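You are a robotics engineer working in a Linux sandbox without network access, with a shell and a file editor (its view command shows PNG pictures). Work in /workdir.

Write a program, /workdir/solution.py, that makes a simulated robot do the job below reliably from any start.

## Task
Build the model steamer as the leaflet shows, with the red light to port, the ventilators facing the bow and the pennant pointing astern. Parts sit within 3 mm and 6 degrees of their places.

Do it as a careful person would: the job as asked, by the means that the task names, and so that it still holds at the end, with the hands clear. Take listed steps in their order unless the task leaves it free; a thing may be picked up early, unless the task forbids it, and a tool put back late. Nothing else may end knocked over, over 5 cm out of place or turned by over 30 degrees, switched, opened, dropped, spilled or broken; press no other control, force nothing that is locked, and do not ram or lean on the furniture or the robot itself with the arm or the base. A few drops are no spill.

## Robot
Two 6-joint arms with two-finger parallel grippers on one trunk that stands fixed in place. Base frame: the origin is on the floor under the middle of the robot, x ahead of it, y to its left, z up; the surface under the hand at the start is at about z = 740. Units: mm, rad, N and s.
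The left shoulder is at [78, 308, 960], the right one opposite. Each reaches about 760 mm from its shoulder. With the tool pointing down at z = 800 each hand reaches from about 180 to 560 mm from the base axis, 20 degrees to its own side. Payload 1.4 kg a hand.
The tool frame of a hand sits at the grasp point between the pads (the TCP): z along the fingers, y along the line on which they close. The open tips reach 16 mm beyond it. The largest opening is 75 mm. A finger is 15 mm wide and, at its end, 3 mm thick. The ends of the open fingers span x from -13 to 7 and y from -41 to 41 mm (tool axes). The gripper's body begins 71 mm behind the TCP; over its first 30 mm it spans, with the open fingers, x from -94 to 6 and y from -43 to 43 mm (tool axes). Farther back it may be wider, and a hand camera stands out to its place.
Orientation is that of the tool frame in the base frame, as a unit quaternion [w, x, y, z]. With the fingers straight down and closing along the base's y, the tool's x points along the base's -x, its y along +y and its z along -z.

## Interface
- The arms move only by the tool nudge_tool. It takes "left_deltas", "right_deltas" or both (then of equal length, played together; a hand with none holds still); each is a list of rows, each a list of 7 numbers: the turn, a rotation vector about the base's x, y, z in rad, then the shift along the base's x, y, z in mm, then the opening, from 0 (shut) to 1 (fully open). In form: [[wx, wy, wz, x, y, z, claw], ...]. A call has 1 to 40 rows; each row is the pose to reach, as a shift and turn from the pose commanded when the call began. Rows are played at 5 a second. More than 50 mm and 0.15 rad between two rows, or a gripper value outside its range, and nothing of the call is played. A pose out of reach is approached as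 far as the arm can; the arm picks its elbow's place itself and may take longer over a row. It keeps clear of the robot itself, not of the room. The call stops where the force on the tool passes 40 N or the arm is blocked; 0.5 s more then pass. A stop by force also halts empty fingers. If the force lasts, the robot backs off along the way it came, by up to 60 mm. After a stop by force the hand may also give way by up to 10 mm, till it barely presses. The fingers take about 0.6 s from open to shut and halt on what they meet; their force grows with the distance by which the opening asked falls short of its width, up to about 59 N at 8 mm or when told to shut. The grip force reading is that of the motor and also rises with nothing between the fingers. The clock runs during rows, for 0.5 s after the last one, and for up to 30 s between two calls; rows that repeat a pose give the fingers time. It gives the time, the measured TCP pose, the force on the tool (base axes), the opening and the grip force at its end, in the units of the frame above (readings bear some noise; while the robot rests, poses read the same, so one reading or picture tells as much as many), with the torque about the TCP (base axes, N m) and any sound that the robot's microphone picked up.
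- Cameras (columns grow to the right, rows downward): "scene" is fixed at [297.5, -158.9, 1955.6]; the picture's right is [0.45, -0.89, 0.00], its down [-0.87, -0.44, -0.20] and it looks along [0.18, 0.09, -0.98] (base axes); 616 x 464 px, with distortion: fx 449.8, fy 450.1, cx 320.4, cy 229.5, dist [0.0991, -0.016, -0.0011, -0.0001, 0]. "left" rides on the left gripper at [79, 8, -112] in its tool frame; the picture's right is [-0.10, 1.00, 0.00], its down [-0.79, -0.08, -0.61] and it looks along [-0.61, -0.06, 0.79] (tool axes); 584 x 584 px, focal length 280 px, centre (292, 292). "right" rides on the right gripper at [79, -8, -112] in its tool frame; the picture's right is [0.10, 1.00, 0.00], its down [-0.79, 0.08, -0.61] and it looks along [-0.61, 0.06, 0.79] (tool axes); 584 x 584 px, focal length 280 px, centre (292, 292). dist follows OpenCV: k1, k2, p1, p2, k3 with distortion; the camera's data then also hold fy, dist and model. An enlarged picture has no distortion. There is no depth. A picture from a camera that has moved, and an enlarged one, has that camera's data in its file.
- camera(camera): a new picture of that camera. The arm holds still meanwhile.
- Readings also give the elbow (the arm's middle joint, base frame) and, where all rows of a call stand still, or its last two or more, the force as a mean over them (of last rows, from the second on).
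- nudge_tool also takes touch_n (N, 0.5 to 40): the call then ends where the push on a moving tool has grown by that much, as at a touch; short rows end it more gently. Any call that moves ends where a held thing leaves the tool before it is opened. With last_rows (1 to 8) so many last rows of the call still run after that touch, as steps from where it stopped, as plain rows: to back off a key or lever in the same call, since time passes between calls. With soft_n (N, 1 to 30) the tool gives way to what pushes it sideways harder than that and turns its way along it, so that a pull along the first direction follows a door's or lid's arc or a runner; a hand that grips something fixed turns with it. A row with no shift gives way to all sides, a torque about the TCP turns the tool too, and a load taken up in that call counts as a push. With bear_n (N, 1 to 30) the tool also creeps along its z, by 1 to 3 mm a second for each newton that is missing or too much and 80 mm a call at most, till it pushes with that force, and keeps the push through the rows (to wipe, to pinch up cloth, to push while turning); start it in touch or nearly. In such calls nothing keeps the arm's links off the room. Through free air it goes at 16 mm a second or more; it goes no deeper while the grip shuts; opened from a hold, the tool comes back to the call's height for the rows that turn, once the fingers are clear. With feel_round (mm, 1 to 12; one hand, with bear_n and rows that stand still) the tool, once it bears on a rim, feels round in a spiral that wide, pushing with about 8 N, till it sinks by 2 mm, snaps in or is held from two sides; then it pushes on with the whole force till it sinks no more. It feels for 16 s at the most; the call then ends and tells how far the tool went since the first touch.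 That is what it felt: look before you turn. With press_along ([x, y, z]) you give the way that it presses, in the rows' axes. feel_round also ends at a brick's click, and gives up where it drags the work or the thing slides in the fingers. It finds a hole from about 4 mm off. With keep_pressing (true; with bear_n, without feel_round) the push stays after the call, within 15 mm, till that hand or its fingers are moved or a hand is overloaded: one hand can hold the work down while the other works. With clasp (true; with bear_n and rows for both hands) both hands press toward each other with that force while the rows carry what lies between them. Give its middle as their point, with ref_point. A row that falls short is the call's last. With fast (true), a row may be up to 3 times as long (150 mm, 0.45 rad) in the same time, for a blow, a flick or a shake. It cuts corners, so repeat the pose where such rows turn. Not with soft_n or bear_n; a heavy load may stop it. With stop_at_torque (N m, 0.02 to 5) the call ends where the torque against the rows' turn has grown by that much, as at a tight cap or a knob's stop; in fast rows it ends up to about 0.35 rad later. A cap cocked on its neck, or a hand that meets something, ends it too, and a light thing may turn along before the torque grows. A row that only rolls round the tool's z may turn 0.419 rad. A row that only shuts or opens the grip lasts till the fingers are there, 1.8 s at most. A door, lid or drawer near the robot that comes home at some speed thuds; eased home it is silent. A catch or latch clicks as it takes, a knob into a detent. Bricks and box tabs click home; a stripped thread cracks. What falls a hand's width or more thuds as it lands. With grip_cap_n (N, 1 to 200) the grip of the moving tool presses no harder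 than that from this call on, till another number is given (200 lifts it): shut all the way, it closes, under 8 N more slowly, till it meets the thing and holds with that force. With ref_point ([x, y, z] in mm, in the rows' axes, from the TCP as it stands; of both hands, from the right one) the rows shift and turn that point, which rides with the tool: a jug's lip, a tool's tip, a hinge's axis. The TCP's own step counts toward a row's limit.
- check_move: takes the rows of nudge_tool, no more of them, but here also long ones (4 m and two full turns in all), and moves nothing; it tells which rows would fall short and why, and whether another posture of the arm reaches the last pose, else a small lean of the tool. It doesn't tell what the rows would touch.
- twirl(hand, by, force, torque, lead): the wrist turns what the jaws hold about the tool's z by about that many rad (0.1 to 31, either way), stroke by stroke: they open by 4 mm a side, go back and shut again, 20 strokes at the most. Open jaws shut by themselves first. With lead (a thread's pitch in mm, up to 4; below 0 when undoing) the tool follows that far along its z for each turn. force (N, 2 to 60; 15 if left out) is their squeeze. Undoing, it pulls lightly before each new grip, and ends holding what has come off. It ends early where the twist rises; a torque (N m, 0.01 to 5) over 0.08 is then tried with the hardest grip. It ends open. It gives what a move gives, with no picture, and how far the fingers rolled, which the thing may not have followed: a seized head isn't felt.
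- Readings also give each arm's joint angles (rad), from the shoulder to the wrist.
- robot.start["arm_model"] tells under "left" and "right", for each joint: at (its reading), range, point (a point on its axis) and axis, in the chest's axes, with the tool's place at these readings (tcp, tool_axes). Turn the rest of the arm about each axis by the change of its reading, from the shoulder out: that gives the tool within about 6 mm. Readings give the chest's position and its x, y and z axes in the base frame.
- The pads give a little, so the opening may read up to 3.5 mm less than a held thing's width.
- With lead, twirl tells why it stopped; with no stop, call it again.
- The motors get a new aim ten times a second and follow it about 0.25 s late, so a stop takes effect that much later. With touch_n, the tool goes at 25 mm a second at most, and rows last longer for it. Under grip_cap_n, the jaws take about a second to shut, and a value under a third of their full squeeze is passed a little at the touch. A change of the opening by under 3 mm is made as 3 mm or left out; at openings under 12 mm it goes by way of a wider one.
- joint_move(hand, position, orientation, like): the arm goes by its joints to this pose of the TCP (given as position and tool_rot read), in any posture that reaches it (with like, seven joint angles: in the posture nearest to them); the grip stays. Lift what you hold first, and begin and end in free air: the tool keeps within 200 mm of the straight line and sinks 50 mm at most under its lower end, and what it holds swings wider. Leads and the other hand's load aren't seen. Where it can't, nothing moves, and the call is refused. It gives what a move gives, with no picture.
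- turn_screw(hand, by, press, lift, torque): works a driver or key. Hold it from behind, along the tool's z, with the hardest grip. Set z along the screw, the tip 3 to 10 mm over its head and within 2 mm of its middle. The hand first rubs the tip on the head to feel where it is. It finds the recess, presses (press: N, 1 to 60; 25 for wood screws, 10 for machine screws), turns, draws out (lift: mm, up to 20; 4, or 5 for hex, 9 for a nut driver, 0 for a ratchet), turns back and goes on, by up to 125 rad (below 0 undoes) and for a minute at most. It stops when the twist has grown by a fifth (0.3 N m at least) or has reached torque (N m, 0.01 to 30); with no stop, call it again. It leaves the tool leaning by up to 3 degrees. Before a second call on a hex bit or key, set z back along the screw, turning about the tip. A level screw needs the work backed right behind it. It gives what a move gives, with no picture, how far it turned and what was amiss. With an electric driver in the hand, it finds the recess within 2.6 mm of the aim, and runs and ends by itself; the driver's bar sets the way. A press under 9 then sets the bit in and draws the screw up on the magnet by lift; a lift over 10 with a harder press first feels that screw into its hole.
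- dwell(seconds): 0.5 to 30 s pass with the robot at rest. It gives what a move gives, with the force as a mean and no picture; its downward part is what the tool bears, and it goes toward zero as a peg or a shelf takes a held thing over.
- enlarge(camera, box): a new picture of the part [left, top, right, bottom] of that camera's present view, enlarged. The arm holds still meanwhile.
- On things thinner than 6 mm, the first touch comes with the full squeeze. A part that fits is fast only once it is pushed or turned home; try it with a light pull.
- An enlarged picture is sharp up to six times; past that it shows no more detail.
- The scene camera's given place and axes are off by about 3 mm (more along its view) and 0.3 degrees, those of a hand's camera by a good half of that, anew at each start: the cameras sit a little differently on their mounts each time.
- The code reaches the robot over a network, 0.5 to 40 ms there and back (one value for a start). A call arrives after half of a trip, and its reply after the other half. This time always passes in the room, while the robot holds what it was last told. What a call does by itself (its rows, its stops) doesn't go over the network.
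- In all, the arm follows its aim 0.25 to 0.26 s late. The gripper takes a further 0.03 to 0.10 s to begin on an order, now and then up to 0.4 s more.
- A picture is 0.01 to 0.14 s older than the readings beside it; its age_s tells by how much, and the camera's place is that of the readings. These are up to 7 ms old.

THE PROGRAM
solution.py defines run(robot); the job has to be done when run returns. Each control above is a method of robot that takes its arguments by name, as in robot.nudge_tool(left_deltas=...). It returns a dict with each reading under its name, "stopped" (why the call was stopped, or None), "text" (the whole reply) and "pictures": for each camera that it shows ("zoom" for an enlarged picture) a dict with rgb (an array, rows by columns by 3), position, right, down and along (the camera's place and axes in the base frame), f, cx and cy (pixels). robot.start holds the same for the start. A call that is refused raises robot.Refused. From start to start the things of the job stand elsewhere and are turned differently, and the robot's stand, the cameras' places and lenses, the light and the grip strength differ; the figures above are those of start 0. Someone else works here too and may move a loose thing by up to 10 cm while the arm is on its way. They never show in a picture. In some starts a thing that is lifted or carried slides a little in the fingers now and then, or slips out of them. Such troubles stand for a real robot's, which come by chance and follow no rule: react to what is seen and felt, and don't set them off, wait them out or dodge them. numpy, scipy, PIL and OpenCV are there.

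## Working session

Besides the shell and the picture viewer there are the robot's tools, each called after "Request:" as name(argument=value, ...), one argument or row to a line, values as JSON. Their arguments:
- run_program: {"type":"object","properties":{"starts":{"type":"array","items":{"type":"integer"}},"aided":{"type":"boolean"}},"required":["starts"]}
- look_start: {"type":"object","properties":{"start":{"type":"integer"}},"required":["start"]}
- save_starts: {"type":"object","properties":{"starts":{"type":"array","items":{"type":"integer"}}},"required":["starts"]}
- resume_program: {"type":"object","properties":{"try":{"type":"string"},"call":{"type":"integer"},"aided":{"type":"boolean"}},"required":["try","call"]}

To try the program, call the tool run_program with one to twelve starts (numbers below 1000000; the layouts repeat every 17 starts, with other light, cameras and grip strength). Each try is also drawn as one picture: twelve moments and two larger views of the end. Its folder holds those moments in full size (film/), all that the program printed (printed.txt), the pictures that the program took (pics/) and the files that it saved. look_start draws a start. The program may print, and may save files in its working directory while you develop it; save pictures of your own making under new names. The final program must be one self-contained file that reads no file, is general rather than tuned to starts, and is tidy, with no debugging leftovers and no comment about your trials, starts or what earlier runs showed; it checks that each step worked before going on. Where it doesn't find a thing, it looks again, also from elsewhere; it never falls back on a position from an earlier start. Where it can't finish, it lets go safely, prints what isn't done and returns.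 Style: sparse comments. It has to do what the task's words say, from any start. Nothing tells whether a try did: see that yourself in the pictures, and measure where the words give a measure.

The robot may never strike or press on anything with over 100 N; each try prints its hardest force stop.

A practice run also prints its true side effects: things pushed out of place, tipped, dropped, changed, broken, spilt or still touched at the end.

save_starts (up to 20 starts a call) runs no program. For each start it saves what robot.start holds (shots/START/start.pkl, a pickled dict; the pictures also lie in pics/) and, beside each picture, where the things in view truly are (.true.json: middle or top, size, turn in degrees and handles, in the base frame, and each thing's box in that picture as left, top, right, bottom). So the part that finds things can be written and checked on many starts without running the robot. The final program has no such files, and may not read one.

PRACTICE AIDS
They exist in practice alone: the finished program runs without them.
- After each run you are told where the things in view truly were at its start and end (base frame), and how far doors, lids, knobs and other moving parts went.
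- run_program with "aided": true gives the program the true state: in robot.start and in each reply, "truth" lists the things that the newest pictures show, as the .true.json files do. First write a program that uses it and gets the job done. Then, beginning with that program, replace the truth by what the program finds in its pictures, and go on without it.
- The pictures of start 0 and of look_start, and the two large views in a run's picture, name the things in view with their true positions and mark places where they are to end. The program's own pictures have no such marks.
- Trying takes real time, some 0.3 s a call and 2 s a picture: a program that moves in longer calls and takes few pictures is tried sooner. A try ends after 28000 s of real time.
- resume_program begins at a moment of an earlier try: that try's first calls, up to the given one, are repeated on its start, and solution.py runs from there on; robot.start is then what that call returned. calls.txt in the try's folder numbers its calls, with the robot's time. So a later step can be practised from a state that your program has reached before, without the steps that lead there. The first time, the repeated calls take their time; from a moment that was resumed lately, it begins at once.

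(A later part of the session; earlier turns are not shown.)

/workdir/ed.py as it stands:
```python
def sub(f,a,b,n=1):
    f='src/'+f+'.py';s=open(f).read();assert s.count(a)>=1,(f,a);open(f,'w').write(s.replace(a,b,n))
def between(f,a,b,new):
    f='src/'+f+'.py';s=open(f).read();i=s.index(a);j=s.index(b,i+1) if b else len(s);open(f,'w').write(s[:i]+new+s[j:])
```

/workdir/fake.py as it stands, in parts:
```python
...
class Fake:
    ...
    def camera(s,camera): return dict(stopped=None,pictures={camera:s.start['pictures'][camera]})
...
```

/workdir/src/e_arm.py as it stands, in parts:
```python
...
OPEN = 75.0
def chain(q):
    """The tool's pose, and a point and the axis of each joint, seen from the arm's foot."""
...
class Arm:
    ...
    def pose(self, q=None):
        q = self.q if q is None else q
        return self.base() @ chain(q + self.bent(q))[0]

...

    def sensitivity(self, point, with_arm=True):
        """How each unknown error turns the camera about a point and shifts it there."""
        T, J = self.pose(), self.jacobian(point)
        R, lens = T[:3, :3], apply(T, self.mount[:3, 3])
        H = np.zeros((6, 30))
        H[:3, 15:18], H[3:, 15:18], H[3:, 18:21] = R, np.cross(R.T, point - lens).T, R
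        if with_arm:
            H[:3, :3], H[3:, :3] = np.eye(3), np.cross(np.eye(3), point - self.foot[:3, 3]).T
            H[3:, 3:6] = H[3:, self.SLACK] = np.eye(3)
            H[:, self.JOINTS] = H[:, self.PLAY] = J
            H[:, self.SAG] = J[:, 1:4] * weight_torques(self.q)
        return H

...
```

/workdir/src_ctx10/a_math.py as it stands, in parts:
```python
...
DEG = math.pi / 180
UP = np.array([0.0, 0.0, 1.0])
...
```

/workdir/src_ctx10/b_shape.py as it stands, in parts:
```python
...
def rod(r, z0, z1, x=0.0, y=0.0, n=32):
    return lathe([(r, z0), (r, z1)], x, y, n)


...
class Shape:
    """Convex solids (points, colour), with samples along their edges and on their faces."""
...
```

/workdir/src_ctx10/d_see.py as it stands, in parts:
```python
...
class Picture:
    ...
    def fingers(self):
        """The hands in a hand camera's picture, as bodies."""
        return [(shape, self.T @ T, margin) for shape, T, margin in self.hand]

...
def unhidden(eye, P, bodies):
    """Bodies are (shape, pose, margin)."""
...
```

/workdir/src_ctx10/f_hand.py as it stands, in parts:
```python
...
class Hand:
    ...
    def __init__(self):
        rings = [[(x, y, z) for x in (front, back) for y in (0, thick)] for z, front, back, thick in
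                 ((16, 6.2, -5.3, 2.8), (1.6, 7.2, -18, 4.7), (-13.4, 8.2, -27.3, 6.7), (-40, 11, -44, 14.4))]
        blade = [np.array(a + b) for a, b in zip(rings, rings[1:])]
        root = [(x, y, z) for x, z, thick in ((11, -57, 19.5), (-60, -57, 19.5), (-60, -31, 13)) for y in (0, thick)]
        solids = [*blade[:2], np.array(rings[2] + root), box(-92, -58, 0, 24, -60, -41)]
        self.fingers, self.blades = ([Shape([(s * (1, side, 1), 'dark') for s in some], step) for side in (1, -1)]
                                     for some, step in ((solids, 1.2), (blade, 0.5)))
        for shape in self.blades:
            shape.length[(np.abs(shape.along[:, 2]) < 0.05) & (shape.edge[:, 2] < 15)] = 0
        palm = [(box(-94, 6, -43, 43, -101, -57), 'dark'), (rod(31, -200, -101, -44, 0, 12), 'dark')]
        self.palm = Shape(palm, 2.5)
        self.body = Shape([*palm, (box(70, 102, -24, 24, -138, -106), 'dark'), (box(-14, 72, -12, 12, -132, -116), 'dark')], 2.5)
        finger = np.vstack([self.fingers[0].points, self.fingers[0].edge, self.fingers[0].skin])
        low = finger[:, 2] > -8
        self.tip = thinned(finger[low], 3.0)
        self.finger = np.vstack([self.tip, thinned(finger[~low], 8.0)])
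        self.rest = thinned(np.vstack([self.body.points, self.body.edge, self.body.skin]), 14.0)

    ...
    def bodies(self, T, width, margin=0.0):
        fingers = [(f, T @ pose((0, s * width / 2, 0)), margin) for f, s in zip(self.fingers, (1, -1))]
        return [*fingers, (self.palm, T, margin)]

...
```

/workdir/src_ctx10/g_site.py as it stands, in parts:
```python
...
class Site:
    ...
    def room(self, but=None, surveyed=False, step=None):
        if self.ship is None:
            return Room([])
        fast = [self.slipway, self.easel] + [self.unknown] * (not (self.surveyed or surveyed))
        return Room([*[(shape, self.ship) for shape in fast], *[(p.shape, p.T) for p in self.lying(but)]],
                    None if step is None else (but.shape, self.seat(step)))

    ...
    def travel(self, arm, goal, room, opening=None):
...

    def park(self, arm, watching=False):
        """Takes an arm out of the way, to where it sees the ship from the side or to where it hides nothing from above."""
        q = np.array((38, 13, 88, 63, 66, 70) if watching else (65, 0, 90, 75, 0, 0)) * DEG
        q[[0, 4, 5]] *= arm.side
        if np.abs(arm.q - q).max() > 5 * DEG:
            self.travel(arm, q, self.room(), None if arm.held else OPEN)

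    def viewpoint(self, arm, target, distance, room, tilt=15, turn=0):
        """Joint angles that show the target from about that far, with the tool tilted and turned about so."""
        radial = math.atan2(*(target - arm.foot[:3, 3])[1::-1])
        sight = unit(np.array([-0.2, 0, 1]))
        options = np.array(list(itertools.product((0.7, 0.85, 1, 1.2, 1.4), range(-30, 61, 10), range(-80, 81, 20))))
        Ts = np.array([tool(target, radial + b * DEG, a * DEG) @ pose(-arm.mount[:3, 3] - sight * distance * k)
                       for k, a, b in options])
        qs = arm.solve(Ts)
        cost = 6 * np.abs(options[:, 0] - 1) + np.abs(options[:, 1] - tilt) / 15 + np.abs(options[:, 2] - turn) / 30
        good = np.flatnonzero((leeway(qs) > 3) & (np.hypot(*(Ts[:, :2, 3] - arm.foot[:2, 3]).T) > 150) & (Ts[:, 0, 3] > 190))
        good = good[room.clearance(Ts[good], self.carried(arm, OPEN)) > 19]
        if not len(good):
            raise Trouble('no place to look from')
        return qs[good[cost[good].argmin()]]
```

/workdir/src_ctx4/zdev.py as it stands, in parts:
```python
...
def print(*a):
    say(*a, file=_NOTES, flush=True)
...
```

```bash
cd /workdir && cat src/i_search.py; cat dev.py
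```

```text
# ---------------------------------------------------------------- searching for the parts


SHADES = [np.arange(-1.4, 1.9, 0.03), np.arange(-1.7, 0.9, 0.03), np.arange(2.3, 5.62, 0.08)]


def colour_likes():
    """For each colour, twelve times the log of how likely every shade is."""
    likes = [-0.5 * sum(((axis - m) / v).astype(np.float32) ** 2 for axis, m, v in zip(np.ix_(*SHADES), mean, vary)).ravel()
             - math.log(np.prod(vary)) for mean, vary in COLOURS.values()]
    return np.array([(12 * np.maximum(like, -2.5)).astype(np.int8) for like in likes])


class View:
    """A picture with the shade of each pixel, what is known to show there, and how well that explains the shade."""

    HIDDEN, ELSEWHERE, ON_TABLE, ON_MAT, ON_DECK, ON_PART = range(6)

    def __init__(self, site, pic):
        self.pic, self.likes, self.hull = pic, site.likes, [(site.belly, site.ship, 0.0), (site.slipway, site.ship, -0.3)]
        self.scale = pic.f / norm(view_centre(site, pic) - pic.T[:3, 3])
        self.shows = np.ones(pic.size[::-1], np.uint8)
        self.paint([apply(site.ship, box(*TABLE, -10, -10))], self.ON_TABLE)
        self.paint([apply(site.ship, box(*MAT, 0, 0))], self.ON_MAT)
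        for shape in (site.belly, site.easel, site.ship_parts):
            self.paint([apply(site.ship, points) for points in shape.solids], self.ELSEWHERE)
        self.paint([apply(site.ship, mirrored([(0.98 * x, 0.94 * y, MAIN_DECK) for x, y in SHEER]))], self.ON_DECK)
        self.paint([apply(T, points) for shape, T, _ in pic.fingers() for points in shape.solids], self.HIDDEN)
        logs = np.log(pic.rgb + np.float32(6))
        feature = np.dstack([logs[..., 0] - logs[..., 1], logs[..., 2] - logs[..., 1], logs.mean(2)])
        casts = np.vstack([np.zeros((300, 3)), *[feature[::6, ::6][self.shows[::6, ::6] == where] - COLOURS[colour][0]
                                                 for where, colour in ((self.ON_TABLE, 'wood'), (self.ON_MAT, 'mat'))]])
        feature -= np.clip(np.median(casts[norm(casts[:, :2], axis=1) < 0.17], 0), -0.15, 0.15).astype(np.float32)
        bins = [np.round((feature[..., k] - axis[0]) / (axis[1] - axis[0])).astype(int) for k, axis in enumerate(SHADES)]
        self.shade = np.ravel_multi_index(bins, tuple(map(len, SHADES)), 'clip').astype(np.int32)
        wood, shade, glare, mat = self.likes[-4:, self.shade]
        self.bare = np.max([wood, shade, mat, np.where(np.isin(self.shows, (self.ON_TABLE, self.ON_DECK)), glare - 12, 0)], 0).clip(6)
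        self.explained = self.bare.copy()
        self.cover([(site.deck_fittings, site.ship)])

    def corners(self, points):
        """The outline of a convex solid in the picture."""
        depth = (points - self.pic.T[:3, 3]) @ self.pic.T[:3, 2] - 20
        cut = [(points[i] * depth[j] - points[j] * depth[i]) / (depth[j] - depth[i])
               for i in np.flatnonzero(depth <= 0) for j in np.flatnonzero(depth > 0)]
        points = np.vstack([points[depth > 0], *cut])
        return [cv2.convexHull(np.round(self.pic.project(points)[0]).astype(np.int32))] if len(points) > 2 else []

    def paint(self, solids, value):
        for corners in filter(None, map(self.corners, solids)):
            cv2.fillPoly(self.shows, corners, value)
            cv2.polylines(self.shows, corners, True, value, 3)

    def cover(self, bodies):
        """Takes in that these bodies show in the picture, each solid in front of those that begin lower."""
        solids = [(apply(T, points), colour) for shape, T in bodies for points, colour in zip(shape.solids, shape.colours)]
        front = np.zeros(self.shows.shape, np.uint8)
        for points, colour in sorted(solids, key=lambda solid: solid[0][:, 2].min()):
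            cv2.fillPoly(front, self.corners(points), int(colour) + 1)
        for colour in np.unique(front[front > 0]) - 1:
            near = cv2.dilate((front == colour + 1).astype(np.uint8), np.ones((int(2 * self.scale) * 2 + 3,) * 2)) > 0
            self.explained[near] = np.maximum(self.explained[near], self.likes[colour, self.shade[near]] + 6)
            self.shows[near & (self.shows != self.HIDDEN)] = self.ON_PART

    def odds(self, colours, at=np.s_[:, :]):
        """How much pixels speak for these colours, from -1 to 1."""
        return np.clip((self.likes[colours, self.shade[at]].astype(np.float32) - self.explained[at]) / 36, -1, 1)

    def match(self, shape, Ts, chosen, in_front=False):
        """For each pose: the pixels that speak for it less those against, the open pixels, and all its pixels."""
        pic = self.pic
        R = Ts[:, :3, :3].transpose(0, 2, 1)
        P = shape.skin[chosen] @ R + Ts[:, None, :3, 3]
        uv, depth = pic.project(P)
        facing = ((pic.T[:3, 3] - P) * (shape.skin_normal[chosen] @ R)).sum(2)
        area = np.maximum(facing, 0) * pic.f ** 2 / np.maximum(depth, 30) ** 3
        u, v = np.clip(uv + 0.5, 0, pic.size - 1).astype(int).transpose(2, 0, 1)
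        odds, shows = self.odds(shape.skin_colour[chosen], (v, u)), self.shows[v, u]
        seen = area * pic.inside(uv, 0) * (shows != self.HIDDEN) * np.where((shows == self.ON_PART) & (odds < 0.1), 1.0 if in_front else 0.25, 1)
        return (seen * odds).sum(1), seen.sum(1), area.sum(1)

    def seeds(self, kind):
        """Pixels around which the kind's colours gather, and how strongly."""
        shape = kind.shape
        shares = np.bincount(shape.skin_colour, 1.2 + shape.skin_normal[:, 2])
        shares = shares / shares.sum()
        blur = self.scale * np.sort(shape.high - shape.low)[1:].mean() / 3.5
        shrink = max(1, int(blur / 2.5))
        found = 0
        for colour in np.flatnonzero(shares > 0.04):
            dense = cv2.blur(np.maximum(self.odds(colour), 0) * (self.shows >= self.ON_TABLE), (shrink, shrink))
            near, far = (cv2.GaussianBlur(dense[::shrink, ::shrink], (0, 0), k * blur / shrink) for k in (1, 3))
            found = found + np.sqrt(shares[colour] * np.clip(near - 0.7 * far, 0, shares[colour]))
        peaks = np.argwhere((found >= cv2.dilate(found, np.ones((9, 9)))) & (found > 0.22))
        return [(found[v, u], np.array([u, v]) * shrink) for v, u in peaks]


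def best_views(views, shape, T, count):
    """The views that show most of a body, each from another place."""
    areas = np.array([view.match(shape, T[None], slice(0, 200))[1:] for view in views])[..., 0]
    seen, whole = areas.T
    for i in np.flatnonzero(seen):
        seen[i] *= unhidden(views[i].pic.T[:3, 3], apply(T, shape.skin[:30]), views[i].hull).mean()
    chosen = []
    for i in np.argsort(-seen ** 2 / np.maximum(whole, 1e-6)):
        fresh = all(view.pic.f != views[i].pic.f or norm(view.pic.T - views[i].pic.T) > 5 for view in chosen)
        if fresh and len(chosen) < count and seen[i] > 0.4 * whole[i] > 0:
            chosen.append(views[i])
    return chosen


def laid(kind, Rs, places, ground):
    """Poses with these turns, the middle over these places, lowered onto the ground."""
    Ts = np.tile(np.eye(4), (len(Rs), 1, 1))
    Ts[:, :3, :3] = Rs
    Ts[:, :2, 3] = places - (Rs @ kind.shape.centre)[:, :2]
    P = kind.rim @ Rs.transpose(0, 2, 1) + Ts[:, None, :3, 3]
    Ts[:, 2, 3] = (ground.heights.ravel()[ground.cells(P)] - P[..., 2]).max(1)
    return Ts


def distinct(kind, Ts, scores, keep):
    """The indices of the best poses that differ from each other."""
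    best = []
    for i in np.argsort(-scores)[:150]:
        if len(best) < keep and not (best and kind.apart(Ts[i], Ts[best]).min() < 0.4 * kind.shape.radius):
            best.append(i)
    return best


def uneven(kind, T, ground):
    return np.ptp(ground.levels[2][ground.cells(apply(T, kind.rim))]) > 2


def guesses(site, views, kind, place, ray, ground):
    """For each way of lying, the poses near a line of sight in which the kind's colours match the views best."""
    shape, yaws = kind.shape, [rz(a * DEG) for a in range(0, 360, 15)]
    groups = [[R @ rest[:3, :3] for R in yaws[:1 if kind.round and abs(rest[2, 2]) > 0.99 else None]] for rest in kind.rests]
    x, y, z = apply(inv(site.ship), place)
    for distance, outward in ((x - MAT[0], 180), (MAT[1] - x, 0), (y - MAT[2], -90), (MAT[3] - y, 90)):
        if abs(distance) < shape.radius and z < 50:
            turn = site.ship[:3, :3] @ rz(outward * DEG)
            steepest = min(30 * DEG, 16 / shape.radius)
            groups += [[turn @ ry(k * steepest) @ turn.T @ R for R in groups[0]] for k in (0.5, 1)]
    views = best_views(views, shape, pose(place - shape.centre), 2)
    step, found, rng = 0.22 * shape.radius, [], np.random.default_rng(0)
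    grid = np.array(list(itertools.product((-2, -1, 0, 1, 2), repeat=2))) * step
    level_moves = np.array(list(itertools.product((-1, 0, 1), (-1, 0, 1), [0], [0], (-1, 0, 1))))
    groups = [(Rs, level_moves) for Rs in groups]
    if place[2] > MAT_TOP + 50 or site.surveys > 1 and uneven(kind, pose(place - shape.centre), ground):
        groups += [(Rotation.random(200, rng).as_matrix(), np.r_[np.zeros((1, 5)), rng.normal(0, (1, 1, 2, 2, 2), (70, 5))])]
    for Rs, moves in groups if views else []:
        height = apply(laid(kind, np.array(Rs[:1]), place[:2], ground)[0], shape.centre)[2]
        middle = place + ray * (height - place[2]) / ray[2]
        Rs, places = np.repeat(Rs, len(grid), 0), np.tile(middle[:2] + grid, (len(Rs), 1))
        for size, keep, samples in ((0.5, 6, 80), (0.3, 4, 250), (0.2, 3, 400), (0.1, 3, 400), (0, 2, 400)):
            Ts = laid(kind, Rs, places, ground)
            scores = sum(view.match(shape, Ts, slice(0, samples))[0] for view in views)
            best = distinct(kind, Ts, scores, keep)
            turns = Rotation.from_rotvec(moves[:, 2:] * size * 15 * DEG).as_matrix()
            Rs, places = (turns @ Rs[best, None]).reshape(-1, 3, 3), (places[best, None] + moves[:, :2] * size * step).reshape(-1, 2)
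        found += [(scores[i] + 1e9 * (not found), Ts[i]) for i in best]
    return [T for score, T in sorted(found, key=lambda guess: -guess[0])[:7] if score > 0]


def standing(site, views, name, near=None):
    """Poses of a part on the pegs or in the holes that take it; the thin flagstaff leans in a wide hole."""
    kind, found = site.kinds[name], []
    spins = [pose(R=rz(a * DEG)) for a in range(0, 360, 360 if kind.round else 180 if kind.pegs_apart else 15)]
    for socket, lead, owner in site.sockets(name):
        shown = best_views(views, kind.shape, socket, 2) if near is None or norm((socket[:3, 3] - near)[:2]) < 35 else []
        if shown:
            leans = [twist(np.r_[rz(a * DEG)[1] * lean * DEG, 0, 0, 0], UP * lead / 2) for a in range(0, 360, 20) for lean in (7, 14)]
            Ts = np.array([socket @ lean @ spin for lean in [np.eye(4), *leans * (name == 'flagstaff' != owner)] for spin in spins])
            scores = sum(view.match(kind.shape, Ts, slice(0, 400))[0] for view in shown)
            found += [Ts[i] for i in distinct(kind, Ts, scores, 3) if scores[i] > 0]
    return found


class Find:
    """A pose of a part, refined on the views, and how well they bear it out."""

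    def __init__(self, site, views, name, T):
        shape = site.kinds[name].shape
        self.name, self.score, self.sure, self.likely, self.T = name, -np.inf, False, False, T
        views, blockers = best_views(views, shape, T, 3), site.blockers()
        if not views:
            return
        middle = apply(T, shape.centre)
        self.T = align([view.pic for view in views], [(shape, T)], middle, spread((4, 4, 10), (4, 4, 1.5)), blockers,
                       np.clip(shape.radius / 5, 3.5, 9), most=150, finest=3 / views[0].scale).move @ T
        sums = []
        for view in views:
            fit = align([view.pic], [(shape, self.T)], middle, spread(0.3, 0.7), blockers, 0, most=150, finest=max(0.5, 2.5 / view.scale))
            eye, T = view.pic.T[:3, 3], fit.move @ self.T
            own = np.flatnonzero(unhidden(eye, apply(T, shape.skin[:400]), [(shape, T, 0.0)]))
            shown = own[unhidden(eye, apply(T, shape.skin[own]), blockers)]
            areas = np.r_[view.match(shape, T[None], shown, True)[:2]], view.match(shape, T[None], own)[2]
            sums.append([*np.r_[areas] * shape.patch * max(1, len(shape.skin) / 400), fit.count * fit.support, fit.count])
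        good, seen, whole, hits, count = np.array(sums).T
        self.colour, self.support = good.sum() / max(seen.sum(), 1), hits.sum() / max(count.sum(), 1)
        self.score = (good.sum() + 0.3 * seen.sum()) * self.support * (1 + 0.25 * self.T[2, 2])
        self.likely = self.colour > 0 and self.support > 0.3
        self.shown = min(1, (seen / np.maximum(whole, 1)).max())
        self.sure = self.colour > 0.1 and self.support > 0.42 and self.shown > 0.5 and (self.colour + self.support) * self.shown ** 0.5 > 0.75


def refined(site, views, name, starts):
    """Finds from these poses; one that lies upside down is also tried upright."""
    finds, flip = [Find(site, views, name, T) for T in starts], twist(np.r_[math.pi, 0, 0, 0, 0, 0], site.kinds[name].shape.centre)
    return finds + [Find(site, views, name, find.T @ flip) for find in finds if find.likely and find.T[2, 2] < -0.9]


def places(views, kind, ground):
    """Where the kind's colours gather, first the plainest places and those on which most views agree: the place and the line of sight."""
    seeds = [(strength * view.scale ** 0.15, k, view.pic.rays(uv)) for k, view in enumerate(views) for strength, uv in view.seeds(kind)]
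    seeds = sorted(seeds, key=lambda seed: -seed[0])[:150]
    eyes = np.array([view.pic.T[:3, 3] for view in views])
    spots = np.array([ground.hit(eyes[k], ray, min(kind.shape.centre[2], 20)) for _, k, ray in seeds])
    votes = []
    for spot, (strength, k, _) in zip(spots, seeds):
        others = {tuple(eyes[j].round(-1)): s for s, j, ray in seeds[::-1] if norm(eyes[j] - eyes[k]) > 30
                  and norm(np.cross(unit(ray), spot - eyes[j])) < 0.5 * kind.shape.radius + 5}
        votes.append(strength + 0.5 * sum(sorted(others.values())[-2:]))
    ranks = np.minimum(np.argsort(np.argsort(votes)[::-1]), 3 * np.arange(len(votes)) + 1.5)
    return [(spots[i], seeds[i][2]) for i in np.argsort(ranks)]


def candidates(site, views, name, ground, tried):
    """Finds of a part at its sockets, where it was, and at four more of the places that show its colours."""
    kind, most = site.kinds[name], len(tried) + 4
    starts = standing(site, views, name) + [part.T for part in site.former if part.name == name]
    for place, ray in places(views, kind, ground):
        if len(tried) < most and all(norm(place - other) > 0.7 * kind.shape.radius + 5 for other in tried):
            tried.append(place)
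            starts += guesses(site, views, kind, place, ray, ground)
    return refined(site, views, name, starts)


def discover(site, views, names):
    """Finds parts of these names in the views, the most evident first, and adds them to the site; gives the doubtful finds."""
    names, tried, doubtful = list(names), {name: [] for name in names}, []
    ground = site.room(surveyed=True)
    for view in views:
        view.cover([(p.shape, p.T) for p in site.lying()])
    for wanted in (BIG, *[set(names)] * 4):
        finds = [find for name in sorted(set(names) & set(wanted)) for find in candidates(site, views, name, ground, tried[name])]
        while any(find.sure for find in finds):
            best = max(finds, key=lambda find: (find.sure, find.score))
            part = Part(best.name, site.kinds[best.name], best.T)
            part.find = best  #D
            site.parts.append(part)
            names.remove(best.name)
            for view in views:
                view.cover([(part.shape, part.T)])
            finds = [find for find in finds if find is not best and find.name in names and find.likely]
            near = [norm(find.T[:3, 3] - part.T[:3, 3]) < 2 * part.shape.radius + 60 for find in finds]
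            finds = [Find(site, views, find.name, find.T) if again else find for find, again in zip(finds, near)]
        doubtful += [find for find in finds if find.likely]
    return sorted([find for find in doubtful if find.name in names], key=lambda find: -find.score)
import sys,json,pickle,glob,os,time
import numpy as np
from types import SimpleNamespace as NS
np.set_printoptions(suppress=True,precision=2,linewidth=190)
for f in sorted(glob.glob('src/[a-y]_*.py')): exec(compile(open(f).read(),f,'exec'))
from mont import mont
note=print
def mark(*a,**k): pass
def watch(s): pass
def truth(*a,**k): pass
def survey_truth(s): pass
def loaddata(f):
    d=json.load(open(f.replace('.png','.json')));d['rgb']=cv2.imread(f)[...,::-1];return d
def loadpic(f):
    p=Picture(loaddata(f));p.file=f;return p
def draw(pic,bodies,blockers=(),flip=True,scale=1,label=None):
    im=(255*(np.clip(pic.rgb[...,::-1],0,255)/255.)**.75).astype('u1').copy()
    if scale!=1: im=cv2.resize(im,None,fx=scale,fy=scale,interpolation=cv2.INTER_CUBIC)
    bs=[(b[0],b[1],0.0) for b in bodies]
    for k,(s,T,_) in enumerate(bs):
        _,P,uv,n,d=outline(pic,s,T,[*bs[:k],*bs[k+1:],*blockers],spacing=4/scale,most=2500)
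        for u in uv: cv2.circle(im,tuple(np.round(((u+.5)*scale-.5)*16).astype(int)),12,(255,0,255),-1,cv2.LINE_AA,4)
    if flip: im=im[::-1,::-1].copy()
    if label: cv2.putText(im,label,(5,22),0,.7,(0,255,255),2)
    return im
def loadlog(d):
    log=pickle.load(open(d+'/log.pkl','rb'))
    fs=sorted([p for p in glob.glob(d+'/pics/*.png') if not os.path.basename(p).startswith('000_')],key=lambda p:int(os.path.basename(p).split('_')[0]))
    es=[e for e in log if e['pics']]
    if len(fs)!=len(es): print('picture count differs',len(fs),len(es))
    for e,f in zip(es,fs): e['file']=f
    return log
def survey_dir(s): return f'runs/{"010" if s<9 else "011"}_start{s}'
def start_of(s): return pickle.load(open(f'shots/{s}/start.pkl','rb'))
NAMES={'long saloon':'saloon','brass binnacle':'binnacle','red side light':'red light','green side light':'green light','cowl ventilator':'ventilator','lookout barrel':'lamp'}
def true_part(site,t):
    name=NAMES.get(t['name'],t['name'])
    if name not in site.kinds: return None
    k=site.kinds[name];R=rz(t['yaw']*DEG)
    p=Part(name,k,pose(np.array(t['centre'])-R@k.shape.centre,R));p.tilt=t['tilt'];p.centre=np.array(t['centre']);return p
def load_views(site,s):
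    V=pickle.load(open(f'views/{s}.pkl','rb'));site.ship=V['ship'];fix=V['ship']@inv(V['true'])
    truth=[p for p in (true_part(site,t) for t in pickle.load(open('truth.pkl','rb'))[s]) if p]
    for p in truth: p.T=fix@p.T;p.centre=apply(fix,p.centre)
    for v in V['views']:
        v['pics']=[loadpic(f) for f in v['files']]
        for p in v['pics']: p.T=v['T']
        v['hands']=[]
        if v['hand']:
            for p in v['pics']: p.hand=site.hand.bodies(inv(p.T)@v['tool'],v['width'],1.2)
    return V['views'],truth

import hashlib
_fg=find_grasps
def find_grasps(kind,hand):
    key=hashlib.md5((open('src/f_hand.py').read().split('class Grasps')[1]+repr((kind.shape.points.sum(),kind.pinch_at.tolist(),list(kind.pinch_turns),list(kind.leans),kind.widest,hand.body.points.sum()))).encode()).hexdigest()
    f=f'/tmp/g_{key}.pkl'
    if os.path.exists(f): return pickle.load(open(f,'rb'))
    g=_fg(kind,hand);pickle.dump(g,open(f,'wb'));return g

def restore(site,snap):
    site.ship,site.scene,site.surveyed=snap['ship'],snap['scene'],snap['surveyed'];site.parts=[];site.mislaid=[]
    for n,T,step in snap['parts']:
        p=Part(n,site.kinds[n],T.copy());p.step=step;site.parts.append(p)
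    for a,d in zip(site.arms,snap['arms']):
        for k,v in d.items(): setattr(a,k,v.copy() if hasattr(v,'copy') else v)
        a.held=None if d['held'] is None else site.parts[d['held']]
def moment(site,log,n):
    """state and pictures of the look that holds call n"""
    es=[e for e in log if e['call']!='mark'];i=next(k for k,e in enumerate(es) if e['n']==n)
    while not es[i]['pics']: i-=1
    while es[i]['call']=='enlarge' and es[i-1]['pics']: i-=1
    restore(site,es[i]['snap']);arm=site.arms[es[i]['kw']['camera']=='right'];fs=[es[i]['file']];i+=1
    while i<len(es) and es[i]['call']=='enlarge': fs.append(es[i]['file']);i+=1
    return arm,[arm.mount_picture(loadpic(f)) for f in fs]
def bench(site,c,key='snap'):
    restore(site,c[key]);arm=site.arms[c['hand']=='right'];return arm,[arm.mount_picture(loadpic(f)) for f in c['files']]
def cases(pat='*'): return [c for f in sorted(glob.glob(f'bench/{pat}.pkl')) for c in pickle.load(open(f,'rb'))]
def versus(c,part,T):
    "truth less belief: centre, yaw, tilt"
    mid=apply(T,part.shape.centre);ts=[t for t in c['truth'] if t['name']==part.name]
    if not ts: return None
    t=min(ts,key=lambda t:norm(t['centre']-mid));n=len(part.kind.same)
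    dy=0 if part.kind.round or t['tilt']>20 else wrap((t['yaw']+math.pi*(part.name=='flagstaff')-yaw_of(T))*n)/n/DEG
    return np.r_[t['centre']-mid,dy,t['tilt']-tilt_of(T)/DEG]

def replay_pics(site,run,A,B,log=None):
    "the oriented pictures of calls A..B, as survey and look_around had them; leaves the site as at the last one"
    log=log or loadlog('runs/'+run);es=[e for e in log if e['call']!='mark'];out=[];f=f'/tmp/rp_{run}_{A}_{B}.pkl'
    cache=pickle.load(open(f,'rb')) if os.path.exists(f) else {}
    heads=[e for e in es if A<=e['n']<=B and e['call']=='camera']
    for e in heads:
        if e['kw']['camera']=='scene':
            zs=[x for x in es if e['n']<x['n']<=e['n']+3];nxt=next(x for x in es if x['n']>e['n']+3 and x['pics'])
            for z in zs:
                p=loadpic(z['file']);p.T=nxt['snap']['scene']@p.T;p.n=z['n'];out.append(p)
            continue
        arm,pics=moment(site,log,e['n'])
        if len(pics)>3:
            find_fingers(site,arm,[pics[0],pics[3]]) if e['n'] not in cache else 0;pics=pics[:3]
        if e['n'] not in cache:
            for p in pics: arm.mount_picture(p)
            orient(site,arm,pics);cache[e['n']]=(arm.error.copy(),arm.oriented)
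        arm.error=cache[e['n']][0].copy()
        for k,p in enumerate(pics): arm.mount_picture(p);p.n=e['n']+k;out.append(p)
    pickle.dump(cache,open(f,'wb'));return out
```

```bash
cd /workdir && rm -rf src_ctx11 && cp -r src src_ctx11 && ls runs/019_start44/pics; ls shots | tr '\n' ' '; cat runs/019_start44/notes.txt | head
```

```text
000_left.json
000_left.png
000_right.json
000_right.png
000_scene.json
000_scene.png
007_scene.json
007_scene.png
008_scene.json
008_scene.png
009_scene.json
009_scene.png
0 1 10 11 12 13 14 15 16 2 3 4 5 6 7 8 9 ship [ 184.   -244.29  750.  ] -137.3 0.13
TROUBLE 5 the hull is not in sight
ship [ 77.65 -64.93 750.  ] 43.2 0.13
TROUBLE 6 the hull is not in sight
ship [  77.94 -111.18  750.  ] 53.9 0.14
TROUBLE 7 the hull is not in sight
```

View /workdir/runs/019_start44/pics/007_scene.png

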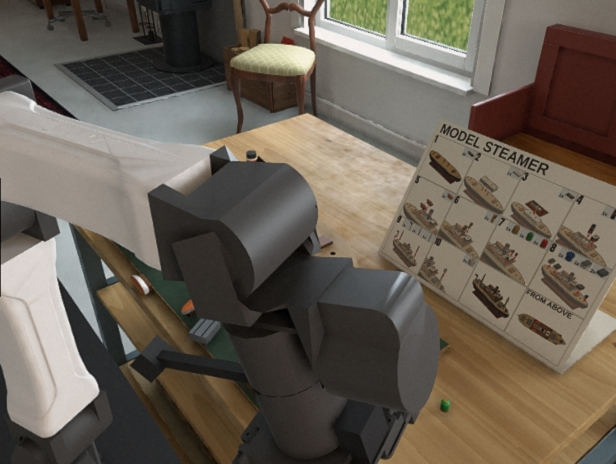

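```bash
cd /workdir && python3 - <<'E'
import json,glob,numpy as np
np.set_printoptions(suppress=True,precision=2)
seen={}
for f in sorted(glob.glob('runs/*/pics/000_scene.json')+glob.glob('shots/*/pics/*scene.json')):
    s=int(f.split('/')[1].split('start')[-1].split('_')[0])
    if s in seen: continue
    d=json.load(open(f));seen[s]=d
for s in sorted(seen):
    d=seen[s];print(s,s%17,np.round(d['position']),np.array(d['along']),round(d['f']))
E
```

```text
0 0 [ 298. -159. 1956.] [ 0.18  0.09 -0.98] 450
1 1 [ 262. -108. 1993.] [ 0.23  0.07 -0.97] 461
2 2 [  108. -1058.  1804.] [ 0.32  0.65 -0.68] 603
3 3 [ 339. -974. 1453.] [ 0.21  0.8  -0.56] 548
4 4 [-146. 1224. 1336.] [ 0.51 -0.79 -0.33] 623
5 5 [-325.  646. 1905.] [ 0.55 -0.46 -0.7 ] 623
6 6 [ -38. -230. 2254.] [ 0.38  0.12 -0.92] 623
7 7 [ -21. -362. 2272.] [ 0.32  0.17 -0.93] 608
8 8 [ 156.  149. 1936.] [ 0.29 -0.14 -0.95] 418
9 9 [ -62.  131. 2248.] [ 0.41 -0.1  -0.91] 623
10 10 [ 121. -204. 1897.] [ 0.4   0.15 -0.9 ] 565
11 11 [ -40. -952. 1783.] [ 0.45  0.62 -0.64] 623
12 12 [ 167. -251. 2261.] [ 0.26  0.19 -0.95] 623
13 13 [  26. -326. 2274.] [ 0.31  0.16 -0.94] 623
14 14 [ -55.  404. 1742.] [ 0.45 -0.4  -0.8 ] 508
15 15 [  -13. -1103.  2276.] [ 0.27  0.59 -0.76] 623
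16 16 [ 106. -297. 1961.] [ 0.32  0.15 -0.94] 468
17 0 [ 188. -310. 1904.] [ 0.29  0.23 -0.93] 455
18 1 [ 123.   53. 1957.] [ 0.28 -0.08 -0.96] 460
21 4 [-103.  830. 1322.] [ 0.58 -0.69 -0.43] 532
25 8 [ 166.  116. 2309.] [ 0.29 -0.11 -0.95] 623
27 10 [ 166. -831. 1479.] [ 0.41  0.7  -0.59] 535
33 16 [   90. -1310.  1633.] [ 0.35  0.78 -0.53] 623
37 3 [ 279. -267. 1962.] [ 0.21  0.16 -0.96] 444
38 4 [ 270. -985. 1120.] [ 0.34  0.91 -0.25] 614
41 7 [  35.   48. 2311.] [ 0.29 -0.06 -0.96] 623
42 8 [ 229.  -15. 1968.] [ 0.24  0.03 -0.97] 486
44 10 [  28. -787. 1461.] [ 0.52  0.65 -0.55] 578
46 12 [  86. -921. 1113.] [ 0.47  0.84 -0.27] 485
```

Request:
save_starts(
  starts=[1000,1001,1002,1003,1004,1005,1006,1007,1008,1009,1010,1011,1012,1013,1014,1015,1016,1017,1018,1019],
)

```text
shots/1000: start.pkl, pics/000_scene.true.json, pics/000_right.true.json, pics/000_left.true.json
shots/1001: start.pkl, pics/000_scene.true.json, pics/000_right.true.json, pics/000_left.true.json
shots/1002: start.pkl, pics/000_scene.true.json, pics/000_right.true.json, pics/000_left.true.json
shots/1003: start.pkl, pics/000_scene.true.json, pics/000_right.true.json, pics/000_left.true.json
shots/1004: start.pkl, pics/000_scene.true.json, pics/000_right.true.json, pics/000_left.true.json
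shots/1005: start.pkl, pics/000_scene.true.json, pics/000_right.true.json, pics/000_left.true.json
shots/1006: start.pkl, pics/000_scene.true.json, pics/000_right.true.json, pics/000_left.true.json
shots/1007: start.pkl, pics/000_scene.true.json, pics/000_right.true.json, pics/000_left.true.json
shots/1008: start.pkl, pics/000_scene.true.json, pics/000_right.true.json, pics/000_left.true.json
shots/1009: start.pkl, pics/000_scene.true.json, pics/000_right.true.json, pics/000_left.true.json
shots/1010: start.pkl, pics/000_scene.true.json, pics/000_right.true.json, pics/000_left.true.json
shots/1011: start.pkl, pics/000_scene.true.json, pics/000_right.true.json, pics/000_left.true.json
shots/1012: start.pkl, pics/000_scene.true.json, pics/000_right.true.json, pics/000_left.true.json
shots/1013: start.pkl, pics/000_scene.true.json, pics/000_right.true.json, pics/000_left.true.json
shots/1014: start.pkl, pics/000_scene.true.json, pics/000_right.true.json, pics/000_left.true.json
shots/1015: start.pkl, pics/000_scene.true.json, pics/000_right.true.json, pics/000_left.true.json
shots/1016: start.pkl, pics/000_scene.true.json, pics/000_right.true.json, pics/000_left.true.json
shots/1017: start.pkl, pics/000_scene.true.json, pics/000_right.true.json, pics/000_left.true.json
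shots/1018: start.pkl, pics/000_scene.true.json, pics/000_right.true.json, pics/000_left.true.json
shots/1019: start.pkl, pics/000_scene.true.json, pics/000_right.true.json, pics/000_left.true.json
```

Request:
save_starts(
  starts=[1020,1021,1022,1023,1024,1025,1026,1027,1028,1029,1030,1031,1032,1033,1034,1035,1036,1037,1038,1039],
)

```text
shots/1020: start.pkl, pics/000_scene.true.json, pics/000_right.true.json, pics/000_left.true.json
shots/1021: start.pkl, pics/000_scene.true.json, pics/000_right.true.json, pics/000_left.true.json
shots/1022: start.pkl, pics/000_scene.true.json, pics/000_right.true.json, pics/000_left.true.json
shots/1023: start.pkl, pics/000_scene.true.json, pics/000_right.true.json, pics/000_left.true.json
shots/1024: start.pkl, pics/000_scene.true.json, pics/000_right.true.json, pics/000_left.true.json
shots/1025: start.pkl, pics/000_scene.true.json, pics/000_right.true.json, pics/000_left.true.json
shots/1026: start.pkl, pics/000_scene.true.json, pics/000_right.true.json, pics/000_left.true.json
shots/1027: start.pkl, pics/000_scene.true.json, pics/000_right.true.json, pics/000_left.true.json
shots/1028: start.pkl, pics/000_scene.true.json, pics/000_right.true.json, pics/000_left.true.json
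shots/1029: start.pkl, pics/000_scene.true.json, pics/000_right.true.json, pics/000_left.true.json
shots/1030: start.pkl, pics/000_scene.true.json, pics/000_right.true.json, pics/000_left.true.json
shots/1031: start.pkl, pics/000_scene.true.json, pics/000_right.true.json, pics/000_left.true.json
shots/1032: start.pkl, pics/000_scene.true.json, pics/000_right.true.json, pics/000_left.true.json
shots/1033: start.pkl, pics/000_scene.true.json, pics/000_right.true.json, pics/000_left.true.json
shots/1034: start.pkl, pics/000_scene.true.json, pics/000_right.true.json, pics/000_left.true.json
shots/1035: start.pkl, pics/000_scene.true.json, pics/000_right.true.json, pics/000_left.true.json
shots/1036: start.pkl, pics/000_scene.true.json, pics/000_right.true.json, pics/000_left.true.json
shots/1037: start.pkl, pics/000_scene.true.json, pics/000_right.true.json, pics/000_left.true.json
shots/1038: start.pkl, pics/000_scene.true.json, pics/000_right.true.json, pics/000_left.true.json
shots/1039: start.pkl, pics/000_scene.true.json, pics/000_right.true.json, pics/000_left.true.json
```

Request:
save_starts(
  starts=[1040,1041,1042,1043,1044,1045,1046,1047,1048,1049,1050,1051,1052,1053,1054,1055,1056,1057,1058,1059],
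)

```text
shots/1040: start.pkl, pics/000_scene.true.json, pics/000_right.true.json, pics/000_left.true.json
shots/1041: start.pkl, pics/000_scene.true.json, pics/000_right.true.json, pics/000_left.true.json
shots/1042: start.pkl, pics/000_scene.true.json, pics/000_right.true.json, pics/000_left.true.json
shots/1043: start.pkl, pics/000_scene.true.json, pics/000_right.true.json, pics/000_left.true.json
shots/1044: start.pkl, pics/000_scene.true.json, pics/000_right.true.json, pics/000_left.true.json
shots/1045: start.pkl, pics/000_scene.true.json, pics/000_right.true.json, pics/000_left.true.json
shots/1046: start.pkl, pics/000_scene.true.json, pics/000_right.true.json, pics/000_left.true.json
shots/1047: start.pkl, pics/000_scene.true.json, pics/000_right.true.json, pics/000_left.true.json
shots/1048: start.pkl, pics/000_scene.true.json, pics/000_right.true.json, pics/000_left.true.json
shots/1049: start.pkl, pics/000_scene.true.json, pics/000_right.true.json, pics/000_left.true.json
shots/1050: start.pkl, pics/000_scene.true.json, pics/000_right.true.json, pics/000_left.true.json
shots/1051: start.pkl, pics/000_scene.true.json, pics/000_right.true.json, pics/000_left.true.json
shots/1052: start.pkl, pics/000_scene.true.json, pics/000_right.true.json, pics/000_left.true.json
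shots/1053: start.pkl, pics/000_scene.true.json, pics/000_right.true.json, pics/000_left.true.json
shots/1054: start.pkl, pics/000_scene.true.json, pics/000_right.true.json, pics/000_left.true.json
shots/1055: start.pkl, pics/000_scene.true.json, pics/000_right.true.json, pics/000_left.true.json
shots/1056: start.pkl, pics/000_scene.true.json, pics/000_right.true.json, pics/000_left.true.json
shots/1057: start.pkl, pics/000_scene.true.json, pics/000_right.true.json, pics/000_left.true.json
shots/1058: start.pkl, pics/000_scene.true.json, pics/000_right.true.json, pics/000_left.true.json
shots/1059: start.pkl, pics/000_scene.true.json, pics/000_right.true.json, pics/000_left.true.json
```

```bash
cd /workdir && export OMP_NUM_THREADS=1 OPENBLAS_NUM_THREADS=1 && cat mont.py && python3 - <<'E'
import json,glob,numpy as np,cv2
np.set_printoptions(suppress=True,precision=2)
ims=[]
rows=[]
for s in range(1000,1060):
    d=json.load(open(f'shots/{s}/pics/000_scene.json'))
    rows.append((d['position'][2],s,np.round(d['position'])))
rows.sort(key=lambda r:r[0])
print(' | '.join(f"{s} {p[0]:.0f},{p[1]:.0f},{p[2]:.0f}" for _,s,p in rows))
ims=[]
for _,s,p in rows[:20]:
    im=cv2.resize(cv2.imread(f'shots/{s}/pics/000_scene.png'),(308,232),interpolation=cv2.INTER_AREA);cv2.putText(im,str(s),(3,16),0,.55,(0,255,255),2);ims.append(im)
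cv2.imwrite('v/m.png',np.vstack([np.hstack(ims[i:i+5]) for i in range(0,20,5)]))
E
```

```text
import sys,cv2,numpy as np
def mont(ims,cols,out,scale=1):
    ims=[cv2.imread(i) if isinstance(i,str) else i for i in ims]
    if scale!=1: ims=[cv2.resize(i,None,fx=scale,fy=scale,interpolation=cv2.INTER_CUBIC if scale>1 else cv2.INTER_AREA) for i in ims]
    h=max(i.shape[0] for i in ims);w=max(i.shape[1] for i in ims)
    rows=(len(ims)+cols-1)//cols
    M=np.zeros((rows*h,cols*w,3),np.uint8)
    for k,i in enumerate(ims):
        r,c=divmod(k,cols);M[r*h:r*h+i.shape[0],c*w:c*w+i.shape[1]]=i
    cv2.imwrite(out,M)
if __name__=='__main__':
    mont(sys.argv[4:],int(sys.argv[2]),sys.argv[1],float(sys.argv[3]))
1049 194,971,1103 | 1014 6,883,1106 | 1048 -62,-842,1162 | 1039 -92,1153,1184 | 1015 113,906,1275 | 1058 233,-928,1287 | 1024 120,-791,1507 | 1045 340,-839,1562 | 1008 492,-845,1587 | 1007 72,-1120,1644 | 1034 139,-1156,1710 | 1035 343,-690,1712 | 1001 306,-642,1748 | 1028 248,631,1759 | 1053 322,-784,1766 | 1046 212,-608,1788 | 1010 -42,-1137,1790 | 1006 -73,-1557,1803 | 1042 292,-593,1808 | 1017 236,-415,1889 | 1056 181,83,1902 | 1032 256,277,1906 | 1040 211,285,1906 | 1018 77,-96,1907 | 1052 216,-304,1907 | 1022 181,1,1912 | 1031 186,67,1916 | 1051 137,-218,1920 | 1020 209,133,1924 | 1025 131,-206,1928 | 1002 21,-292,1935 | 1059 125,-124,1938 | 1005 -292,-672,1943 | 1009 153,-233,1944 | 1003 224,-111,1946 | 1029 187,-228,1948 | 1054 304,-221,1949 | 1011 200,-136,1951 | 1057 -157,-1426,1953 | 1012 168,-172,1953 | 1044 270,-421,1959 | 1026 205,-130,1968 | 1016 212,-78,1986 | 1021 248,-143,1988 | 1004 246,-65,1992 | 1027 191,-7,1994 | 1050 -551,896,2120 | 1037 59,-370,2226 | 1041 79,-376,2230 | 1047 -8,22,2231 | 1043 -74,-261,2236 | 1036 -110,-275,2242 | 1000 28,-309,2242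 | 1030 28,105,2244 | 1013 47,-196,2252 | 1038 19,-383,2252 | 1033 4,204,2263 | 1055 152,-456,2268 | 1023 137,-282,2293 | 1019 17,-150,2318
```

View /workdir/v/m.png

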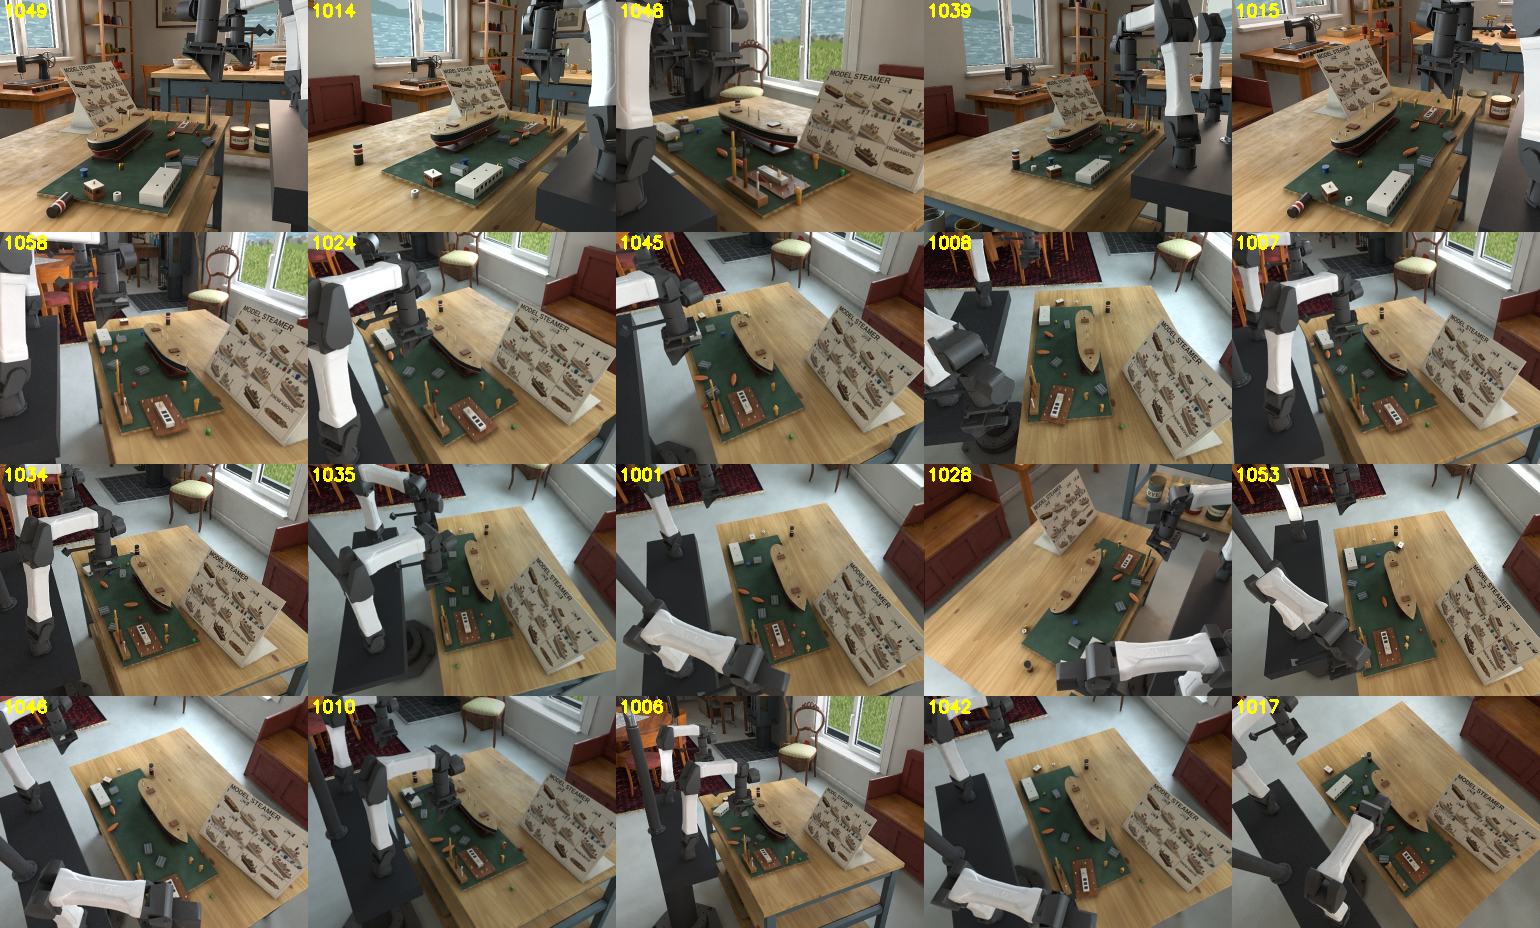

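```bash
cd /workdir && export OMP_NUM_THREADS=1 OPENBLAS_NUM_THREADS=1 && cat ed.py && cat fake.py | head -70 && python3 - <<'E'
from ed import *
sub('f_hand',"""        finger = np.vstack([self.fingers[0].points,""","""        self.link = Shape([(rod(66, -50, 295, n=10), 'dark')], 40)
        finger = np.vstack([self.fingers[0].points,""")
sub('e_arm',"""    def sensitivity(self""","""    def links(self, q):
        \"\"\"The whole arm, roughly, as bodies.\"\"\"
        T, joints, _ = chain(q)
        bars = [pose(a, Rotation.align_vectors([b - a], [UP])[0].as_matrix()) for a, b in zip(joints[1:3], joints[2:4])]
        return [(self.gripper.link, self.foot @ bar, 0.0) for bar in (*bars, T @ pose((-38, 0, -275)))]

    def sensitivity(self""")
between('g_site',"    def park(self","    def viewpoint(","""    def park(self, arm, watching=False):
        \"\"\"Takes an arm out of the way, to where it sees the ship from the side or to where it hides least from the fixed camera.\"\"\"
        mirror = np.array([arm.side, 1, 1, 1, arm.side, arm.side]) * DEG
        eye = np.array(self.robot.start['pictures']['scene']['position'], float)
        table = np.mgrid[280:720:20.0, -560:560:20.0, 770:771].reshape(3, -1).T
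        places = [(38, 13, 88, 63, 66, 70)] if watching else [(swing, 0, 90, 75, 0, 0) for swing in (65, 78, 45, 25, 5)]
        q = max(places * mirror, key=lambda q: unhidden(eye, table, arm.links(q)).sum())
        if np.abs(arm.q - q).max() > 5 * DEG:
            self.travel(arm, q, self.room(), None if arm.held else OPEN)

""")
E
grep -n "park(" src/*.py
```

```text
def sub(f,a,b,n=1):
    f='src/'+f+'.py';s=open(f).read();assert s.count(a)>=1,(f,a);open(f,'w').write(s.replace(a,b,n))
def between(f,a,b,new):
    f='src/'+f+'.py';s=open(f).read();i=s.index(a);j=s.index(b,i+1) if b else len(s);open(f,'w').write(s[:i]+new+s[j:])
"""kinematic stand-in for the robot, no rendering"""
import pickle,json,sys,runpy,numpy as np
from types import SimpleNamespace as NS
from scipy.spatial.transform import Rotation as Rot
N=NS(**runpy.run_path('solution.py'))
class Fake:
    def __init__(s,st):
        s.start=pickle.load(open(f'shots/{st}/start.pkl','rb'))
        s.start['truth']=json.load(open(f'shots/{st}/pics/000_scene.true.json'))['things']
        s.a={h:N.Arm(s,h,None) for h in('left','right')};s.t=0
    def rd(s):
        r=dict(s.start);r['pictures']={};r['t']=s.t
        for h,a in s.a.items():
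            j=a.q;sd=-a.side;T=a.foot@N.chain(j)[0]
            r[h+'_joint angles']=[sd*j[0],j[1],0,j[2],j[3],sd*j[4]+np.pi/2,sd*j[5]]
            r[h+'_position']=list(T[:3,3]);q=Rot.from_matrix(T[:3,:3]).as_quat();r[h+'_tool_rot']=[q[3],*q[:3]];r[h+'_grip_width']=a.width
        return r
    def nudge_tool(s,**kw):
        for h,A in s.a.items():
            if h+'_deltas' in kw:
                a=np.array([[0]*7]+kw[h+'_deltas']);assert len(a)<=41
                assert np.linalg.norm(np.diff(a[:,3:6],axis=0),axis=1).max()<=(150 if kw.get('fast') else 50)
                assert np.linalg.norm(np.diff(a[:,:3],axis=0),axis=1).max()<=(.45 if kw.get('fast') else .15)
                T=N.chain(A.q)[0];T[:3,3]+=a[-1,3:6];T[:3,:3]=Rot.from_rotvec(a[-1,:3]).as_matrix()@T[:3,:3];A.q=N.unchain(T);A.width=a[-1,6]*75
                s.t+=.3+.2*len(a)
        return s.rd()
    def joint_move(s,hand,position,orientation,like):
        w,x,y,z=orientation;A=s.a[hand];A.q=N.unchain(N.inv(A.foot)@N.pose(position,Rot.from_quat([x,y,z,w]).as_matrix()));return s.rd()
    def check_move(s,**kw): return dict(stopped=None,text='')
    def camera(s,camera): return dict(stopped=None,pictures={camera:s.start['pictures'][camera]})
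    def enlarge(s,camera,box):
        w,h=(616,464) if camera=='scene' else (584,584)
        assert 0<=box[0]<box[2]<=w and 0<=box[1]<box[3]<=h,box
        return dict(stopped=None,pictures={'zoom':s.start['pictures'][camera]})
for st in sys.argv[1:]: N.run(Fake(int(st)))
src/g_site.py:134:    def park(self, arm, watching=False):
src/l_job.py:9:        site.park(arm)
src/l_job.py:65:        site.park(arm)
src/l_job.py:84:            site.park(arm.mate)
src/l_job.py:149:    site.park(move.arm.mate, watching=True)
src/l_job.py:183:    site.park(arm.mate, watching=True)
```

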